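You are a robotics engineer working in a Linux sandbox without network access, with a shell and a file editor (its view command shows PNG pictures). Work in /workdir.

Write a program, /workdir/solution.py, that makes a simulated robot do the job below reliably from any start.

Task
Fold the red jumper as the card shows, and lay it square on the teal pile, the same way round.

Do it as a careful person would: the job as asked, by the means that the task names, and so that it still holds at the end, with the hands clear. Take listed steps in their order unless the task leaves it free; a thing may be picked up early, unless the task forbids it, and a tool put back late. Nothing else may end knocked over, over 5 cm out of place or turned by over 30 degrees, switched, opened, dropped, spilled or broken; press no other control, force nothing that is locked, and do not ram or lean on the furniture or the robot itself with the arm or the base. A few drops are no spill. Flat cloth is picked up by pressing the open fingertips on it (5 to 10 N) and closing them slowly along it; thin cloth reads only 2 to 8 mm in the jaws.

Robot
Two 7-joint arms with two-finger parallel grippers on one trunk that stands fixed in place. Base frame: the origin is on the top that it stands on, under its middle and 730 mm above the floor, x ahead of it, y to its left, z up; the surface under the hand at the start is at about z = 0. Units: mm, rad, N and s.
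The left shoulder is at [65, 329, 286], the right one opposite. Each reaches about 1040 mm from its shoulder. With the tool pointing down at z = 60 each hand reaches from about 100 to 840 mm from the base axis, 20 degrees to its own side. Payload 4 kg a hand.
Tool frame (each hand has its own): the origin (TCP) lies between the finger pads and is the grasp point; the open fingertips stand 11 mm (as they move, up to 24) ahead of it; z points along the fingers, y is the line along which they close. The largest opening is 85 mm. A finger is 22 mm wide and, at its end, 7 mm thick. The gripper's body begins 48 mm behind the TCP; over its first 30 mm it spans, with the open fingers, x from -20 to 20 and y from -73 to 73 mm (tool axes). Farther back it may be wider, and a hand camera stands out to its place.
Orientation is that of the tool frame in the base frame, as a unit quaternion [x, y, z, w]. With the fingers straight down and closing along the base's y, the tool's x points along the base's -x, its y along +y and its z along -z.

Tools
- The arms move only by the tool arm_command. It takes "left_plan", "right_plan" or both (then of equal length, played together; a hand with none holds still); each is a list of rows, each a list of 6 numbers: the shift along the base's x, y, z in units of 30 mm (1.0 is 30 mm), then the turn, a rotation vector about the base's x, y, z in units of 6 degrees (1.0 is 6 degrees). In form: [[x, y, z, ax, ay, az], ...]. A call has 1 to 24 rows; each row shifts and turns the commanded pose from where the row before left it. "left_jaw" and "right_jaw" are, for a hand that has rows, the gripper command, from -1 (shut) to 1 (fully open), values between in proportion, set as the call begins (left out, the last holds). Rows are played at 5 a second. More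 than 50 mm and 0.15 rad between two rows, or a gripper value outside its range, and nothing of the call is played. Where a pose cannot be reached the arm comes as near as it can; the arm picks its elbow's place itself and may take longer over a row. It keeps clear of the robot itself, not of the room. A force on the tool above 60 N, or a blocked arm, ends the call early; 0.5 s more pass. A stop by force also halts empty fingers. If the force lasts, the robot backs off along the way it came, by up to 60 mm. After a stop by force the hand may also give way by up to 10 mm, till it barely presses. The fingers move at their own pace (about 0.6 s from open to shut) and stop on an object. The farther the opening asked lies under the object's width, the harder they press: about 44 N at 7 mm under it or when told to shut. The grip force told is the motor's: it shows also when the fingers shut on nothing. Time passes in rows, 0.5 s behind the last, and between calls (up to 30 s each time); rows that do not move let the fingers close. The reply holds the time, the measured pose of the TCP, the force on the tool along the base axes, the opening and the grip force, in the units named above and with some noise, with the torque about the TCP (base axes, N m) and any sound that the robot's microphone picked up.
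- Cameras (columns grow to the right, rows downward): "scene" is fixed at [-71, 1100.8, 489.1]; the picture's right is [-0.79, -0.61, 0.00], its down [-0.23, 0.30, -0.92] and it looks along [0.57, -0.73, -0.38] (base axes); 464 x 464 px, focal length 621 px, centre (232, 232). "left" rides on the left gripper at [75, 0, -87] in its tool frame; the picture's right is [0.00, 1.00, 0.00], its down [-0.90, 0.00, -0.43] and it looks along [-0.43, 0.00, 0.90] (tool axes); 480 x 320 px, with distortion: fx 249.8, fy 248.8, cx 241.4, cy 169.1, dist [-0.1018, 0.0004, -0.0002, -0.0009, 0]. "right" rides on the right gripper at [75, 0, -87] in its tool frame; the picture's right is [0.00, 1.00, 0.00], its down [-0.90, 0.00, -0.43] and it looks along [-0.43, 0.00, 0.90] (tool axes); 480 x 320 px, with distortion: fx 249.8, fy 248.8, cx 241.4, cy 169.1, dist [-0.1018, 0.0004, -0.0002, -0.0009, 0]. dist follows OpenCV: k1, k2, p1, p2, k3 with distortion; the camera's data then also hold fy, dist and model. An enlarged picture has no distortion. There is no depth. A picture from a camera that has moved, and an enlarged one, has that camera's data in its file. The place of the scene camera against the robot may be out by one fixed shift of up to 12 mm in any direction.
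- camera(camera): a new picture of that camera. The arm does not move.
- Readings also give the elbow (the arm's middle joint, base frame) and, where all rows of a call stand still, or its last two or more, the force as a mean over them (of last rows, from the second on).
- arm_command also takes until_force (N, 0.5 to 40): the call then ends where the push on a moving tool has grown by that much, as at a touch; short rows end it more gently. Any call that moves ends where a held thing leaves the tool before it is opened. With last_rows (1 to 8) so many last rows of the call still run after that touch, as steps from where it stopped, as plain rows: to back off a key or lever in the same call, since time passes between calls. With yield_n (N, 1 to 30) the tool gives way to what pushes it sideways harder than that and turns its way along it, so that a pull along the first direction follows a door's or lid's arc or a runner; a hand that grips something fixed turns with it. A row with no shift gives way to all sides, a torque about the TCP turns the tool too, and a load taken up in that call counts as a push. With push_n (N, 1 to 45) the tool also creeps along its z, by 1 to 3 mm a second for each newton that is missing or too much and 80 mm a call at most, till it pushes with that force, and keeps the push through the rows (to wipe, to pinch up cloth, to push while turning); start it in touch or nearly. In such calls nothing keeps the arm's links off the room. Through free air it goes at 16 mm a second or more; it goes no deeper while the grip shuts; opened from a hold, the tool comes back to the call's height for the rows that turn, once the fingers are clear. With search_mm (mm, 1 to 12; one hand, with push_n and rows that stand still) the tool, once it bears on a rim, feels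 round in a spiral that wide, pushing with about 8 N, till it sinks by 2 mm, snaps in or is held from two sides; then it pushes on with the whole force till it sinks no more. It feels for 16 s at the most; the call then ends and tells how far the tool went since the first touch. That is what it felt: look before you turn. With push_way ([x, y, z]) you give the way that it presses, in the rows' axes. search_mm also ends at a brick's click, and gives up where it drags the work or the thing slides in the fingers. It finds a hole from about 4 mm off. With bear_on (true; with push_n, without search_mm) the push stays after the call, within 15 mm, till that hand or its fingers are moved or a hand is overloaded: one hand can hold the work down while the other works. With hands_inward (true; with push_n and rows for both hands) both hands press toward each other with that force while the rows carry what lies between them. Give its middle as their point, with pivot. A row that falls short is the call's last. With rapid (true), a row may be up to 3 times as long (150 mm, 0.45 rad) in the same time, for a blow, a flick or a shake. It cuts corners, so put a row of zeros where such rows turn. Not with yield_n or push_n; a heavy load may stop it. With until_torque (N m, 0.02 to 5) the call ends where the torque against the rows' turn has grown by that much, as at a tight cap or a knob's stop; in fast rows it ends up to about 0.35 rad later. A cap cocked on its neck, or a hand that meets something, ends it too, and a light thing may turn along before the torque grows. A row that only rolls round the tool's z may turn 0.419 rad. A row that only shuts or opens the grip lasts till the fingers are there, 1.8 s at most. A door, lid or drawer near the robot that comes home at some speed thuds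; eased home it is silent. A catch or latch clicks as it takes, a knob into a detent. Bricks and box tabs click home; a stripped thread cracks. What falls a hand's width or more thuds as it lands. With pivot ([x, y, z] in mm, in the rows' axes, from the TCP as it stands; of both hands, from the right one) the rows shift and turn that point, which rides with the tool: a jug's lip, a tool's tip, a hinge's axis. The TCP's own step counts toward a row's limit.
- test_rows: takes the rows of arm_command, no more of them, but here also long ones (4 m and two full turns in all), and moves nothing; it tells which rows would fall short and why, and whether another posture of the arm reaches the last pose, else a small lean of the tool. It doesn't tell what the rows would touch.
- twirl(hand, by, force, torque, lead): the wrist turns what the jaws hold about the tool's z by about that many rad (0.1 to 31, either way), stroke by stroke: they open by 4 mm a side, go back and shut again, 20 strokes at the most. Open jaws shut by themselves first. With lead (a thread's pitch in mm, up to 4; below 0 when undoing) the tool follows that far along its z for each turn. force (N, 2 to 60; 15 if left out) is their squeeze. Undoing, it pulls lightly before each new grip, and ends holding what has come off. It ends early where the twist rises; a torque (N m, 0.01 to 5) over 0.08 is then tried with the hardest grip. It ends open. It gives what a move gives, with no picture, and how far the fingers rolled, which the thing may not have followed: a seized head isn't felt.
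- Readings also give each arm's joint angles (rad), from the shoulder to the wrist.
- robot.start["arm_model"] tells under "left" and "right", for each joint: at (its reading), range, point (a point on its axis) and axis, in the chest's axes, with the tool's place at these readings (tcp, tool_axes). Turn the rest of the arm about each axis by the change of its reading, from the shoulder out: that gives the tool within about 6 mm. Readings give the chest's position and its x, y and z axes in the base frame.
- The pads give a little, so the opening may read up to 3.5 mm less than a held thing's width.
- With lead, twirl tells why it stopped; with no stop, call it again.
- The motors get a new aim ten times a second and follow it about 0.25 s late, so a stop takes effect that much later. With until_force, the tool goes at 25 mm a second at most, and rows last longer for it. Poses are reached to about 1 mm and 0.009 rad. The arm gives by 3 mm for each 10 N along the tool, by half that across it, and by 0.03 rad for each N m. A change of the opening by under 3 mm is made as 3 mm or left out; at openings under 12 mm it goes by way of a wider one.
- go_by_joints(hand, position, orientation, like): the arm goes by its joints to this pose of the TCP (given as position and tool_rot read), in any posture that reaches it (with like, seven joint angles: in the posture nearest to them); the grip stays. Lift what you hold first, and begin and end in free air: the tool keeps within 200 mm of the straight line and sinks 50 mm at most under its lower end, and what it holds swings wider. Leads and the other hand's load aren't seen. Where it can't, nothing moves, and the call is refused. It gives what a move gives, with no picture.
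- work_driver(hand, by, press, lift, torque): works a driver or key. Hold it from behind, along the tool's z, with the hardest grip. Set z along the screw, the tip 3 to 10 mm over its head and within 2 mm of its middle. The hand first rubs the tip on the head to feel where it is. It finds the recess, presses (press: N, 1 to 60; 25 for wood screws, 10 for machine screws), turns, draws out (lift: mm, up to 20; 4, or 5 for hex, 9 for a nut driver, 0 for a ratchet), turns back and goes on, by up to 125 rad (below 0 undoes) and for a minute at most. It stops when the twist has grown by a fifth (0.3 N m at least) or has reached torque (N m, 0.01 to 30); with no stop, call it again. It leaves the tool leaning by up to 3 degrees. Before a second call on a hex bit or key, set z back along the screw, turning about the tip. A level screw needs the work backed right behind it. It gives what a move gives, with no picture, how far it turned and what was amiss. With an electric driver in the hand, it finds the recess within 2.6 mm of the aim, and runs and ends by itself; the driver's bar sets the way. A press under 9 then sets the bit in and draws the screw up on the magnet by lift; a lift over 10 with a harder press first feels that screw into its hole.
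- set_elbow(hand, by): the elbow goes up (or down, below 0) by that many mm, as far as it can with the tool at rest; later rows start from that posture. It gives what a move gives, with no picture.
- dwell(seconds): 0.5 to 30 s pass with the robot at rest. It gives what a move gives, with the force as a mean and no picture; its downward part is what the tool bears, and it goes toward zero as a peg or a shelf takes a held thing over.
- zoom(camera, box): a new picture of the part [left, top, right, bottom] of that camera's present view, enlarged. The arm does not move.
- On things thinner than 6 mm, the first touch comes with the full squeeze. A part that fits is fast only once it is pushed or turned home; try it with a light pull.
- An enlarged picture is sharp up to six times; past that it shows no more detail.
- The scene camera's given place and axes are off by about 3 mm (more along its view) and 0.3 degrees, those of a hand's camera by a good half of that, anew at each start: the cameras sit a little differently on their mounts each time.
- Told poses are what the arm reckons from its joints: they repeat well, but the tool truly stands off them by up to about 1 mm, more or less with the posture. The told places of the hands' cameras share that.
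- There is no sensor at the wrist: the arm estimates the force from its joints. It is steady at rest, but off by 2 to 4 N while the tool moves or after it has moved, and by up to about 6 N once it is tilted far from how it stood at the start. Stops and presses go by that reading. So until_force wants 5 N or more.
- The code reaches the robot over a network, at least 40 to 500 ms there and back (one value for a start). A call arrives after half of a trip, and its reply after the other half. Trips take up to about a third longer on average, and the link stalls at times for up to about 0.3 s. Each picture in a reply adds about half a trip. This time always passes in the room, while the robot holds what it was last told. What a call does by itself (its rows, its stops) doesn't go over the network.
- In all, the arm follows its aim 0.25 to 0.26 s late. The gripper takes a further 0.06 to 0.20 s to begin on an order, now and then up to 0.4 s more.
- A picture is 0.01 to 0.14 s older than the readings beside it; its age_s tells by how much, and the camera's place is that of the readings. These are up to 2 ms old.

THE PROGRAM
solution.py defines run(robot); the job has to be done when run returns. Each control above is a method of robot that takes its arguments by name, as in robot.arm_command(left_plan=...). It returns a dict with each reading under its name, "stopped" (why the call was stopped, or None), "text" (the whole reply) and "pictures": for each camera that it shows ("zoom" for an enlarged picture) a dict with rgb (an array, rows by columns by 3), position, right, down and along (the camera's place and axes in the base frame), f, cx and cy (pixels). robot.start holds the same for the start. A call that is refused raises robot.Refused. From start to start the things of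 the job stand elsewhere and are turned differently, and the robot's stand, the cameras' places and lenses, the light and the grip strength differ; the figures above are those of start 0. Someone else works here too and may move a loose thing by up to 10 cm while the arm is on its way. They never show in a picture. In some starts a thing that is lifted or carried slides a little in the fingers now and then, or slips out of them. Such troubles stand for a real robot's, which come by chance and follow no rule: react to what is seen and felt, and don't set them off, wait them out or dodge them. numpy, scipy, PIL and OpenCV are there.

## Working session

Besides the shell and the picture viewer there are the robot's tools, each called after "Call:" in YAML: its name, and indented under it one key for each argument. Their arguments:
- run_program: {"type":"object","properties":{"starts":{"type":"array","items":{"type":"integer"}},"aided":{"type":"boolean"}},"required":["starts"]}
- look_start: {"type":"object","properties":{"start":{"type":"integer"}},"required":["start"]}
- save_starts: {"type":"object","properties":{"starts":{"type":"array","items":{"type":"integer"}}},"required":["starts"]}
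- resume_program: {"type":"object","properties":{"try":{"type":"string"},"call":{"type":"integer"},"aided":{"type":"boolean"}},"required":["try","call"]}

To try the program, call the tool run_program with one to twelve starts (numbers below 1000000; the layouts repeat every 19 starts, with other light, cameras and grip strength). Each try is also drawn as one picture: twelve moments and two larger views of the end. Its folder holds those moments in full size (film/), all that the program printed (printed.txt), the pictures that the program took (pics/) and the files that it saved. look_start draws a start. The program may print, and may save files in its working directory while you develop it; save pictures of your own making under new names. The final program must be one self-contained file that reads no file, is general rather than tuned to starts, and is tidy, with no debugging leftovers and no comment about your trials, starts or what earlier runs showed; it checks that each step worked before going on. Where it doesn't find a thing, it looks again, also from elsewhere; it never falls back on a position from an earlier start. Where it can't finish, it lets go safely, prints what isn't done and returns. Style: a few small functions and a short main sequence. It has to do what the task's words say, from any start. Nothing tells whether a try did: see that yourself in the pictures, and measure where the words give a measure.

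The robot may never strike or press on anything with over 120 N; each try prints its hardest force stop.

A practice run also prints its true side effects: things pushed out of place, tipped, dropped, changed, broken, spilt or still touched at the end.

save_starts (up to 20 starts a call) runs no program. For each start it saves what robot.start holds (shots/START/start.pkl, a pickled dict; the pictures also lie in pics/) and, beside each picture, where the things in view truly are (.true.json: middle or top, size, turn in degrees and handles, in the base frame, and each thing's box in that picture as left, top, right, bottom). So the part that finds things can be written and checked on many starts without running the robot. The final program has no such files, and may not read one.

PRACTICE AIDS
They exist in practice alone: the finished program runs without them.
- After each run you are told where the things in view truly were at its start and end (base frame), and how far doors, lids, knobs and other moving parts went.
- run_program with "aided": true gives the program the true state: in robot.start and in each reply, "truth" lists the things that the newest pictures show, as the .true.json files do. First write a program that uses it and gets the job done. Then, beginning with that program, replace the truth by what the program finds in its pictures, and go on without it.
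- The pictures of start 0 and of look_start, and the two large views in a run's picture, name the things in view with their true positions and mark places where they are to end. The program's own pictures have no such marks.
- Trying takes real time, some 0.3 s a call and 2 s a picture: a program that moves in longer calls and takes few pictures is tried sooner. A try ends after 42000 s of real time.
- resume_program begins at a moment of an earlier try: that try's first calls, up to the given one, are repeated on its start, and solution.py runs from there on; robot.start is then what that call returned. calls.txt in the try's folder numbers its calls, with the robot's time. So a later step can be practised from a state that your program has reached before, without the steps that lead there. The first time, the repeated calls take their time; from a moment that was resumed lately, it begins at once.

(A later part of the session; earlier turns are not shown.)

```bash
cd /workdir && cat src/d_steps.py
```

```text
# ---------------------------------------------------------------- finding the things

def locate_card(arms):
    """Finds the card, and with it the wall, and lowers the hands clear of the shelf."""
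    for camera in ('scene', 'left', 'right', 'scene'):
        card = find_card(arms.picture(camera))
        if card is not None:
            break
    else:
        raise Trouble('the card was not found')
    arms.card = card - [30, 0]
    arms.move({h: pose((min(p[0], arms.wall - 310), p[1]), 180, p[3]) for h, p in zip(HANDS, map(arms.pose, HANDS))}, jaw=40)
    for h, k in SIDE.items():
        arms.unwind(h, 60 * k)


def locate_pile(arms):
    """Looks for the pile from above, in front of the card, and measures the card from there too."""
    scene = arms.picture('scene')
    teal = largest_patch(sample(scene, redness(scene), GRID, 40) < TEAL, 9)
    before_card = arms.card - [170, 0]
    for xy in [teal.mean(0)] * (len(teal) > 100) + [before_card + [0, y] for y in (0, -130, 130)]:
        picture = look_down(arms, xy)
        card, pile = find_card(picture, arms.card), find_pile(picture)
        arms.card = arms.card if card is None else card
        if pile is not None:
            return pile
    raise Trouble('the teal pile was not found')


def locate_cuffs(arms):
    """Gives the grips on the two outermost tips; on a heap they are turned so that the sleeves untwist when lifted."""
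    scene = arms.picture('scene')
    free = (GRID[..., 0] < arms.wall - 50) & (GRID[..., 1] < arms.card[1] - 200)
    heap = largest_patch((sample(scene, redness(scene), GRID, 45) > RED) & free)
    heap = heap if len(heap) > 300 else look(arms, 0)
    if len(heap) < 300:
        raise Trouble('the red jumper was not found')
    spots = heap.mean(0) + [[30, 110], [30, -110]]
    for _ in range(5):
        arms.move({h: pose(xy, 180, outward(h, xy)) for h, xy in zip(HANDS, spots)})
        log(arms, 'heap')  # dev
        left, right = tips = np.array([find_tip(largest_patch(sample(p, redness(p), GRID, 8) > RED, link=25), way)
                                       for p, way in zip(map(arms.picture, HANDS), (85, -62))])
        say('    tips', left, right)  # dev
        beyond = (tips - spots)[:, 1] * [1, -1]
        if beyond.max() < 15 and beyond.min() > -90 and abs(tips - spots)[:, 0].max() < 130:
            ahead = bearing(left - right) - 90
            if length(left - right) > 300:
                return {'left': pose(left, 0, 90), 'right': pose(right, 0, 90)}
            return {'left': pose(left + 10 * unit(ahead), 0, ahead - 120), 'right': pose(right + 10 * unit(ahead), 0, ahead - 67)}
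        out = max((left - right)[1] / 2 + 30, 110)
        spots = np.c_[np.minimum(tips[:, 0], arms.wall - 150), tips[:, 1].mean() + np.array([out, -out])]
    raise Trouble('the cuffs were not found')


def clear_line(arms, pile):
    """A line along x with room for the spread sleeves on both sides."""
    corner = min(pile.at(u, v)[1] for u in (-92, 92) for v in (-92, 92))
    return Frame((0, min(max(-10, arms.card[1] - 645), arms.card[1] - 445, corner - 355)), 0)


# ---------------------------------------------------------------- the steps, each with its fault in mm

def pull_between(arms):
    """The force with which the cloth draws the hands together."""
    forces = arms.robot.dwell(seconds=0.8)
    return (forces['right_wrist_force'][1] - forces['left_wrist_force'][1]) / 2


def check_cuffs(arms, y):
    """If a cuff has slipped, trails the jumper over the table by the other one, so that both show again."""
    holding = [h for h in HANDS if arms.width(h) > 0.7]
    if len(holding) == 1:
        hand, k, x = holding[0], SIDE[holding[0]], arms.wall - 370
        arms.move({OTHER[hand]: aside(arms, OTHER[hand], y - 60 * k)})
        arms.move({hand: [pose((x, y + v * k), z, 90) for v, z in ((100, 320), (-150, 300), (-150, 60), (330, 20))]})
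    check_held(arms, HANDS)


def lay_out(arms, line):
    """Hangs the jumper taut by its cuffs and draws it onto the table, the hem folded back toward the robot."""
    grips, y = locate_cuffs(arms), line.origin[1]
    for h in ('right', 'left'):
        arms.unwind(h, grips[h][3])
    pinch(arms, grips, 30, press=-0.5)
    show_truth(arms)  # dev
    cuff = {'left': y + 343, 'right': y - 273}
    start, end = np.interp(abs(y + 35), [60, 100], [146, 130]), np.clip(arms.wall - V['end'], 325, 430)

    def draw(*way):
        arms.move({h: [pose((x, cuff[h] + out * k), z, 90 - turn * k, (lean, 0)) for x, out, z, turn, lean in way] for h, k in SIDE.items()})
        if V['drop'] and way[0][1] == 27: arms.hold([V['drop']], 40); arms.hold([V['drop']], 0); V['drop'] = 0  # dev
        check_cuffs(arms, y)
    arms.move({h: [shifted(g, (-25, 0), 100), pose((min(390, arms.wall - 320), (g[1] + cuff[h]) / 2), 200, (g[3] + 100) / 2)]
               for h, g in grips.items()})
    draw((start, 0, 325, 0, -48))
    log(arms, 'slack', True)  # dev
    slack = pull_between(arms)
    for _ in range(4):
        draw((start, 27, 325, 0, -48))
        pull = pull_between(arms) - slack
        log(arms, f'up {slack:.1f} {pull:.1f}')  # dev
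        if pull > V['taut'] or cuff['right'] < y - 310:
            break
        cuff['right'] -= 15
    cuff['right'] += np.clip(8 * (pull - 3.6), 0, 22)
    draw((start, 0, 315, 20, -46))
    arms.hold(HANDS, None)
    draw((start + 3, 0, 180, 20, -30), (end - 17, 4, 35, 20, 0), (end, 4, 12, 20, 0))
    log(arms, 'drawn', True)  # dev
    arms.hold(HANDS, 50)


def turn_hem_out(arms, line, points):
    """Takes the hem by its corners and lays it over, away from the robot."""
    if not 140 < edge(points, 0, 1, -60, 60) - edge(points, 0, -1, -60, 60) < 270 or np.ptp(points[:, 1]) < 500:
        raise Trouble('the corners of the hem were not found')
    middle = np.median(points[:, 1])
    points = points[abs(points[:, 1] - middle) < 180]
    crease, grips = edge(points, 0, 1, middle - 90, middle + 90), {}
    outer = 'left' if line.at(0, middle)[1] > 0 else 'right'
    for h, k in SIDE.items():
        v = points[np.argmax(points @ [-1, 0.8 * k]), 1] - 16 * k
        xy = line.at(edge(points, 0, -1, v - 10, v + 10) + 24, v)
        grips[h] = pose(xy, 0, outward(h, xy) if h == outer else 90 * SIDE[outer], (4, 0))
    say('    hem', *[g[:2] for g in grips.values()], crease)  # dev
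    pinch(arms, grips, 34, line.u)
    (x, y), across = (grips['left'] + grips['right'])[:2] / 2, (grips['left'] - grips['right'])[:2]
    half, radius = length(across)[0] / 2 + 3, np.clip(crease - x, 170, 190)
    end, straight = min(crease + radius + 20, arms.wall - 100), y - radius * across[0] / across[1]

    def draw(*way):
        arms.move({h: [pose((x, y + half * k), z, 90 * SIDE[outer], (lean, 0)) for x, y, z, lean in way] for h, k in SIDE.items()})
    draw((x + 0.3 * radius, y, 0.5 * radius, 0), (crease, straight, 0.95 * radius, 0),
         (crease + 0.7 * radius, straight, 0.65 * radius, 0), (end, straight, 8, -10))
    log(arms, 'flipped')  # dev
    arms.hold(HANDS, 22)
    draw(*[(end + x, straight, 6, 0) for x in (12, 24, 36)])


def spread(arms, line, _):
    """Spreads the jumper face down, its neck toward the robot."""
    lay_out(arms, line)
    turn_hem_out(arms, line, line.local(look(arms, line.origin[1])))


def spread_fault(points):
    points = find_body(points).local(points)
    return max(points[:, 0].min() - 14, *(least - min(sides(points, u) * [1, -1]) for u, least in ((36, 70), (260, 122), (340, 105))))


def draw_back(arms, line, points):
    """Draws the spread jumper away from the wall by its shoulders."""
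    body, by = find_body(points + line.origin), wall_fault(points, arms.wall) + 18
    grips = {h: pose(body.at(44, 88 * k), 0, body.angle + 90 * k, 6 * body.u - 6 * k * body.v) for h, k in SIDE.items()}
    arms.move({h: shifted(g, z=130) for h, g in grips.items()})
    pinch(arms, grips, 34, body.u)
    arms.move({h: [shifted(g, -by / 2 * body.u, 16), shifted(g, -by * body.u, 8) + pose((0, 0), 0, 0, 10 * body.u)]
               for h, g in grips.items()}, step=25)
    let_go(arms, HANDS, -30 * body.u)


def wall_fault(points, wall):
    return points[:, 0].max() - (wall - 58)


def side_excess(points, k):
    """How far that side stands out beyond its fold line, at the shoulder, at the hem and between them."""
    return [max(k * sides(points, u)) - limit for u, limit in
            ((48, FOLD_AT_SHOULDER + 18), (BODY_LENGTH - 17, FOLD_AT_HEM + 18), (260, FOLD_AT_HEM + 16))]


def stroke_side(arms, body, hand):
    """Strokes the middle of a folded side inward where it stands up."""
    k = SIDE[hand]
    arms.move({OTHER[hand]: aside(arms, OTHER[hand], body.origin[1])})
    arms.move({hand: [pose(body.at(255, k * v), z, body.angle + 90 * k) for v, z in ((135, 120), (135, 20), (80, 17), (35, 12), (35, 90))]},
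              jaw=44, step=30)


def fold_side(arms, body, points, hand):
    """Folds that hand's side of the body in, by the shoulder and the corner of the hem."""
    k, y, other = SIDE[hand], body.origin[1], OTHER[hand]
    inward, folds = -k * body.v, []
    for excess, (u, out, line, z, lean) in zip(side_excess(points, k), (
            (62, SHOULDER_OUT, FOLD_AT_SHOULDER, 16, 6),
            (BODY_LENGTH - 17, min(max(k * sides(points, BODY_LENGTH - 17)), 140), FOLD_AT_HEM, 11, 0))):
        flap = out - 26 - line
        grip = pose(body.at(u, k * (line + flap)), 0, body.angle, 6 * inward)
        if excess > 0:
            folds.append((grip, pose(body.at(u, k * (line - max(flap, 12))), z, body.angle, -25 * inward + lean * body.u), max(flap, 8) + 10))
    if not folds:
        return stroke_side(arms, body, hand)
    jobs = dict(zip((hand, other), folds))
    if other in jobs:
        arms.move({hand: shifted(folds[0][0], (0, 30 * k), 130), other: pose((arms.wall - 210, y - 130 * k), 170, body.angle)})
        arms.move({other: shifted(folds[1][0], z=100)})
    else:
        arms.move({hand: shifted(folds[0][0], z=150), other: aside(arms, other, y)})
    pinch(arms, {h: job[0] for h, job in jobs.items()}, 36, inward)
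    arms.move({h: arc(arms.pose(h), *job[1:]) for h, job in jobs.items()}, step=30)
    let_go(arms, jobs, 32 * inward)
    if other in jobs:
        arms.move({other: pose((arms.wall - 240, y - 160 * k), 170, 0), hand: pose((folds[0][0][0], y + 160 * k), 150, 0)})


def side_fault(points, hand):
    return max(side_excess(points, SIDE[hand]))


def lay_sleeve(arms, body, points, hand):
    """Swings the sleeve over by its cuff and lays it down along the body."""
    k = SIDE[hand]
    cuff, direction = find_cuff(points, k)
    root, start = np.array([42, k * (2 * FOLD_AT_SHOULDER - SHOULDER_OUT)]), cuff - 24 * unit(direction)
    (du, dv), radius = start - root, length(start - root)[0]
    final = -k * np.degrees(np.arcsin(min((abs(root[1]) + 38) / radius, 0.5)))
    heading, turn, along = body.angle + direction - 90 * k, 180 * k - direction + final, unit(body.angle + final)
    inward = -unit(body.angle + direction)
    grip = pose(body.at(*start), 0, heading, 6 * inward)
    arms.move({hand: shifted(grip, z=130), OTHER[hand]: aside(arms, OTHER[hand], body.origin[1])})
    pinch(arms, {hand: grip}, 36, inward)
    way = [pose(body.at(*(root + [du - 4, out * dv])), up * abs(dv), heading + part * turn)
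           for out, up, part in ((0.88, 0.3, 0.05), (0.58, 0.7, 0.25), (0, 0.9, 0.5))]
    for part in (0.35, 0.7):
        ray = (1 - part) * np.array([du, 0, abs(dv)]) + part * radius * np.array([*unit(final), 0])
        ray *= 0.93 * radius / length(ray)
        way.append(pose(body.at(*(root + ray[:2])), ray[2] + 8, heading + turn * (1 + part) / 2, -15 * part * along))
    way.append(pose(body.at(*(root + (radius - 3) * unit(final))), 15, heading + turn, -20 * along))
    arms.move({hand: way}, step=35)
    let_go(arms, [hand], 25 * along)


def sleeve_fault(points, hand):
    return np.sort(SIDE[hand] * points[:, 1])[-40] - 125


def fold_hem(arms, body, points):
    """Folds the hem up to the shoulders."""
    upper, lower = sides(points, 55).mean(), sides(points, BODY_LENGTH - 14).mean()
    u = points[abs(points[:, 1] - upper) < 60, 0].min() + V['land'] + 26
    hem = {h: edge(points, 0, 1, lower + 62 * k - 10, lower + 62 * k + 10) - 26 for h, k in SIDE.items()}
    arms.move({h: pose((arms.wall - 320, body.origin[1] + 130 * k), 160, 90 * k) for h, k in SIDE.items()})
    pinch(arms, {h: pose(body.at(hem[h], lower + 62 * k), 0, body.angle + 90 * k, -6 * body.u - 10 * k * body.v)
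                 for h, k in SIDE.items()}, 36, -body.u)
    arms.move({h: arc(arms.pose(h), pose(body.at(u, upper + 62 * k), 23, body.angle + 90 * k, 22 * body.u - 10 * k * body.v),
                      0.43 * (hem[h] - u), 8) for h, k in SIDE.items()}, step=35)
    let_go(arms, HANDS, -34 * body.u, 28)


def hem_fault(points):
    return np.ptp(points[:, 0]) - 225


def repeat(arms, frame, points, step, fault, *hand):
    """Does a step until a new look shows that it worked, and gives the jumper's points in the frame."""
    for _ in range(3):
        try:
            step(arms, frame, points, *hand)
        except Trouble:
            say(traceback.format_exc().splitlines()[-1])  # dev
            put_down(arms)
        points = frame.local(look(arms, frame.origin[1]))
        try:
            left_over = fault(points, *hand)
        except Trouble:
            left_over = np.inf
        say('   ', step.__name__, *hand, 'fault', np.round(left_over), widths(points) if len(points) else '')  # dev
        if left_over <= 0:
            return points
    if left_over > 25:
        raise Trouble(f"the step '{step.__name__.replace('_', ' ')}' did not work")
    return points


def carry(arms, way, jaw=0):
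    """Takes the hands side by side through (place, height, direction, lean along it, how far the cloth is laid over).

    A leaning hand holds the cloth by one corner of its fingertips, so that corner is put in place.
    """
    goals = {h: [] for h in HANDS}
    for xy, z, angle, lean, over in way:
        frame, (up, ahead) = Frame(xy, angle), unit(90 * over)
        poses = {h: pose(frame.at(0, V['apart'] * k), z, angle + 90, lean * frame.u - (1 + 11 * k) * frame.v) for h, k in SIDE.items()}
        turns, resting = arms.eased({h: np.array([p, p]) for h, p in poses.items()}), arms.touching(poses, jaw, -z)
        for h, p in poses.items():
            corner = V['corner'] * abs(turns[h][1].apply([1, 0, 0]) @ [*(ahead * frame.u), up])
            lag = corner * ahead + over * V['lag'] * abs(turns[h][1].apply([1, 0, 0])[2])
            goals[h].append(shifted(p, -lag * frame.u, over * (resting[h][2] - z) - corner * up))
    arms.move(goals, jaw, step=35, turn=6)


def take_packet(arms, packet, width):
    """Pinches all layers at the collar end, one hand after the other so that each can stand upright."""
    grips = {h: pose(packet.at(0, 65 * k), 0, packet.angle + 90, 7 * packet.u) for h, k in SIDE.items()}
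    arms.move({h: pose((arms.wall - 380, packet.origin[1] + 160 * k), 170, 90 if k > 0 else 0) for h, k in SIDE.items()})
    arms.unwind('right', 90)
    arms.unwind('left')
    pinch(arms, {'left': grips['left']}, width, packet.u, 1.5)
    lean = arms.leant('right', shifted(grips['right'], -width / 2 * packet.u))[4:] - 20 * packet.v
    arms.move({'left': pose(grips['left'][:2], 17, packet.angle + 90, lean)})
    pinch(arms, {'right': grips['right']}, width, packet.u, 1.5)


def turn_onto_pile(arms, body, points, pile):
    """Lifts the folded jumper by its collar end and lays it over onto the pile, face up."""
    top, end, bite = points[:, 0].min(), edge(points, 0, 1, -40, 40), V['land'] + V['bite']
    middle = (sides(points, top + 90).mean() + sides(points, end - 30).mean()) / 2
    packet, hang = Frame(body.at(top + bite, middle), body.angle), end - top - bite + 5
    take_packet(arms, packet, bite + 4)
    carry(arms, [(packet.at(u, 0), z, packet.angle, 0, 0) for u, z in ((15, 65), (55, 130), (80, 180), (80, 240))])
    log(arms, 'lifted'); snap(arms, 'left'); show_truth(arms)  # dev
    check_held(arms, HANDS)
    pile, down = Frame(pile.at(0, -3), pile.angle), V['down']
    carry(arms, [((max(arms.wall - 400, 250), (packet.origin[1] + pile.origin[1]) / 2), 255, pile.angle / 2, 0, 0),
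                 (pile.at(-20, 0), 260, pile.angle, 0, 0), (pile.at(down, 0), hang + 90, pile.angle, 0, 0)])
    log(arms, 'over'); snap(arms, 'scene')  # dev
    last = down + hang + V['more']
    carry(arms, [(pile.at(down + on * (last - down), 0), 63 + up * (hang - 4), pile.angle, V['roll'] * min(1.3 * on, 1), on)
                 for on, up in ((0.03, 1), (0.3, 0.83), (0.62, 0.55), (0.88, 0.24), (1, 0))])
    log(arms, 'placed'); snap(arms, 'scene'); show_truth(arms)  # dev
    carry(arms, [(pile.at(last, 0), 59, pile.angle, V['roll'], 1)], 28)
    carry(arms, [(pile.at(last + u, 0), z, pile.angle, lean, 1) for u, z, lean in
                 ((25, V['out_z'], V['out_roll']), (bite + 5, V['out_z'] - 2, V['out_roll']), (bite + 5, 150, -10))], 28)
    arms.move({'right': aside(arms, 'right', pile.origin[1] - 100) + pose((0, 0), 0, 90), 'left': pose(pile.at(0, 40), 240, 90)})


def stroke(arms, pile, way, width, **manner):
    """Takes the left hand's open fingertips, side by side across the pile, through (u, v, z, turn)."""
    poses = [pose(pile.at(u, v), z + 1 - drawn_back(width), pile.angle + turn, -6 * pile.u) for u, v, z, turn in way]
    arms.move({'left': [arms.leant('left', p) for p in poses]}, jaw=width, **manner)


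def comb(arms, pile):
    """Strokes over the collar, so that it unfolds and spreads."""
    stroke(arms, pile, [(u, 0, z, 0) for u, z in ((V['comb'], 140), (V['comb'], 67), (40, 66))], 44, step=30)
    stroke(arms, pile, [(u, 0, z, 0) for u, z in ((50, 63), (60, 62), (90, 62), (90, 140))], 85, step=30)


def draw_out(arms, pile):
    """Draws the top layer toward the collar with the open fingertips, which rolls the fold out to length."""
    for _ in range(3):
        line, skew = find_band(report(arms, pile), pile)
        pull = V['line'] - line
        say('    band', round(line), round(skew))  # dev
        if pull < 5:
            return
        start, pull = line + V['draw_u'], 1.15 * pull + 4
        stroke(arms, pile, [(start, 0, z, np.clip(skew, -pull, pull)) for z in (150, V['draw_z'], V['draw_z'])], 85, pressing=True)
        log(arms, 'press')  # dev
        stroke(arms, pile, [(start + pull, 0, V['draw_z'], 0)], 85, step=12, pressing=True)
        log(arms, 'drew')  # dev
        stroke(arms, pile, [(start + pull, 0, 140, 0)], 85)


def pat(arms, pile):
    """Presses the fold flat."""
    for v in (48, -48):
        above, on = (V['pat_u'], v, 130, 0), (V['pat_u'], v, V['pat_z'] + 2, 0)
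        stroke(arms, pile, [above], 48)
        stroke(arms, pile, [on, on], 48, step=25)
        log(arms, 'pat')  # dev
        stroke(arms, pile, [above], 48)


def fold_jumper(arms):
    locate_card(arms)
    pile = locate_pile(arms)
    line = clear_line(arms, pile)
    say('variant', V, 'card', arms.card, 'pile', pile.origin, pile.angle, 'y', line.origin[1])  # dev
    points = repeat(arms, line, None, spread, spread_fault)
    if wall_fault(points, arms.wall) > 0:
        points = repeat(arms, line, points, draw_back, lambda points: wall_fault(points, arms.wall))
    body = find_body(points + line.origin)
    points = body.local(points + line.origin)
    say('    frame', body.origin, body.angle, widths(points))  # dev
    for step, fault in ((fold_side, side_fault), (lay_sleeve, sleeve_fault)):
        for hand in HANDS:
            points = repeat(arms, body, points, step, fault, hand)
    points = repeat(arms, body, points, fold_hem, hem_fault)
    pile = locate_pile(arms)
    turn_onto_pile(arms, body, points, pile)
    report(arms, pile)  # dev
    comb(arms, pile)
    draw_out(arms, pile)
    pat(arms, pile)
    report(arms, pile, True)  # dev


def run(robot):
    arms = Arms(robot)
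    arms = Arms(Spy(robot))  # dev
    try:
        fold_jumper(arms)
    except (Trouble, Knock, robot.Refused) as trouble:
        say(traceback.format_exc())  # dev
        if arms.card is not None:
            put_down(arms)
        print(f'The jumper is not folded onto the pile: {trouble}')
```

```bash
cd /workdir && cat src/z_dev.py; cat src/x_air.py; cat my/ed.py
```

```text
# ================================================================ dev
import os, time, builtins, traceback
START=int(os.getcwd().split('start')[-1].split('_')[0]) if 'start' in os.getcwd() else int(os.environ.get('START',17))
_log=open('log.txt','a') if 'start' in os.getcwd() else None
_t0=time.time()
np.set_printoptions(suppress=True,precision=1,linewidth=200,legacy='1.25')
def say(*a): builtins.print(*a,file=_log,flush=True)
def log(arms,tag,q=False):
    r=arms.state; arms.tag=tag; ps={h:arms.pose(h) for h in HANDS}
    for h in HANDS: ps[h][:3]-=arms.sunk[h]
    say(f"[{tag}] t={r['time_s']} real={time.time()-_t0:.0f}",*[f"{h[0]}:{ps[h].round().astype(int).tolist()} F{np.round(r[h+'_wrist_force']).astype(int).tolist()} w{r[h+'_width']} sw{arms.swing(h)}" for h in HANDS])
    if q:
        for h in HANDS: say('     ',h,r[h+'_joint angles'],r[h+'_elbow'])
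class Spy:
    def __init__(s,robot): s.r=robot; s.start=robot.start; s.Refused=robot.Refused; s.known={}; s.n=0
    def __getattr__(s,name):
        def call(**kw):
            try: r=getattr(s.r,name)(**kw)
            except s.Refused as e: say('   REFUSED',name,e); raise
            for t in r.get('truth',[]): s.known[t['name']+(' top' if t['centre'][2]>30 and 'teal' in t['name'] else '')]=t
            bad=[f'{k}: {v}' for k,v in r.items() if 'out of reach' in k]
            if r.get('stopped') or (bad and name!='set_elbow'): say('   TROUBLE',name,r.get('stopped'),bad,[(r[h+'_position'],r[h+'_joint angles'],r[h+'_elbow']) for h in HANDS])
            return r
        return call
def show_truth(arms):
    t=arms.robot.known.get('red jumper')
    if t: say('    truth',*[f"{k}={np.array(t[k]).astype(int).tolist()}" for k in ('centre','own_corners','neck','top_z') if k in t],t.get('lies_open'))
def snap(arms,*cams):
    for c in cams: arms.picture(c)
def widths(q):
    out=[]
    for u in (30,55,100,160,220,280,340):
        try: out.append(f'{u}:{edge(q,1,1,u-8,u+8):.0f}/{edge(q,1,-1,u-8,u+8):.0f}')
        except Trouble: pass
    return ' '.join(out)+f' ends {q[:,0].min():.0f} {q[:,0].max():.0f}'
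def report(arms,pile,last=False):
    picture=look_down(arms,pile.origin)
    q=pile.local(largest_patch(sample(picture,redness(picture),GRID,76)>RED,15)); log(arms,'end')
    t=arms.robot.known.get('red jumper'); more=''
    if t: more=f"neck {pile.local(np.array(t['neck'][:2]))} z{t['neck'][2]} top {t['top_z']} cz {t['centre'][2]}"
    say('RESULT u',*[f'{edge(q,0,k,-70,70):.0f}' for k in (-1,1)],'v',*[f'{edge(q,1,k,-70,70):.0f}' for k in (-1,1)],'box',q.min(0),q.max(0),more,'pile',*pile.origin.round(),round(pile.angle))
    if t: say('    corners',pile.local(np.array(t['corners'])[:,:2]).round().tolist())
    if not last: return picture
    else:
        arms.move({'left':pose(pile.at(-10,170),100,pile.angle+90,-50*pile.v)},jaw=85); arms.picture('left'); arms.picture('scene')
_run=run
def run(robot):
    try: _run(robot)
    except Exception: say(traceback.format_exc())
def _shape(polys,o):
    m=np.zeros(GRID.shape[:2],np.uint8)
    for p in polys: cv2.fillPoly(m,[((np.array(p)+o-GRID[0,0])/2)[:,::-1].round().astype(np.int32)],1)
    return GRID[m>0]
def _half(k,st):
    b={0:[(0,0),(0,40),(42,148),(150,148),(355,129),(355,0)],1:[(0,0),(0,40),(20,87),(355,87),(355,0)]}[min(st,1)]
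    s={0:[[(42,148),(150,148),(180,330),(140,340)]],1:[[(60,80),(170,80),(150,280),(110,280)]],2:[]}[st]
    return [[(u,k*v) for u,v in p] for p in [b]+s]
_seq=[[[(-55,129),(-55,-129),(150,-148),(150,148)],[(100,-330),(140,-330),(140,330),(100,330)]]]+[_half(1,a)+_half(-1,b) for a,b in ((0,0),(1,0),(1,1),(2,1),(2,2))]+[[[(0,40),(10,88),(185,88),(185,-88),(10,-88),(0,-40)]]]
_look=look
def look(arms,y,level=8):
    arms.picture=lambda c:arms.robot.start['pictures'][c]
    _look(arms,y,level); del arms.picture
    return _shape(_seq.pop(0) if len(_seq)>1 else _seq[0],[min(430,arms.wall-275)+25-(175 if START<57 else 140),y])
_pinch=pinch
def pinch(arms,grips,width,inward=(0,0),press=0.5):
    arms.width=lambda h:3; _pinch(arms,grips,width,inward,press); del arms.width; log(arms,'pinched',True)
def check_held(*a): pass
_let_go=let_go
def let_go(arms,*a): log(arms,'laid',True); _let_go(arms,*a); log(arms,'gone',True)
_cuffs=locate_cuffs
def locate_cuffs(arms):
    g=_cuffs(arms); c=(g['left']+g['right'])[:2]/2-[40,0]; y=clear_line(arms,arms.pile).origin[1]
    arms.move({'left':pose((arms.wall-360,c[1]+250),200,45),'right':pose(c,150,0)},jaw=85)
    arms.move({'right':pose(c,8,0)}); arms.hold(['right'],0); log(arms,'heap held')
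    x=min(c[0],arms.wall-260)
    arms.move({'right':[pose((x,c[1]-100),130,0),pose((x,max(y-520,arms.card[1]-1030)),130,0)]}); arms.hold(['right'],85)
    arms.move({'right':pose((arms.wall-350,y-450),260,0)}); arms.robot.dwell(seconds=2); arms.picture('scene')
    arms.move({h:pose(g[h][:2],180,outward(h,g[h][:2])) for h in HANDS})
    return g
_pile=locate_pile
def locate_pile(arms): arms.pile=_pile(arms); return arms.pile
def snap(*a): pass
def report(arms,*a): log(arms,'end')
def show_truth(a): pass
_b=[(-20,8),(10,0)]
def find_band(*a): return _b.pop(0)
A,B,C,D,Z='src/a_motion.py','src/b_vision.py','src/c_hands.py','src/d_steps.py','src/z_dev.py'
def sub(f,a,b):
    s=open(f).read(); assert s.count(a)==1,(f,a,s.count(a)); open(f,'w').write(s.replace(a,b))
def between(f,a,b,new):
    s=open(f).read(); assert s.count(a)==1 and s.count(b)==1,(s.count(a),s.count(b)); open(f,'w').write(s[:s.index(a)]+new+s[s.index(b):])
```

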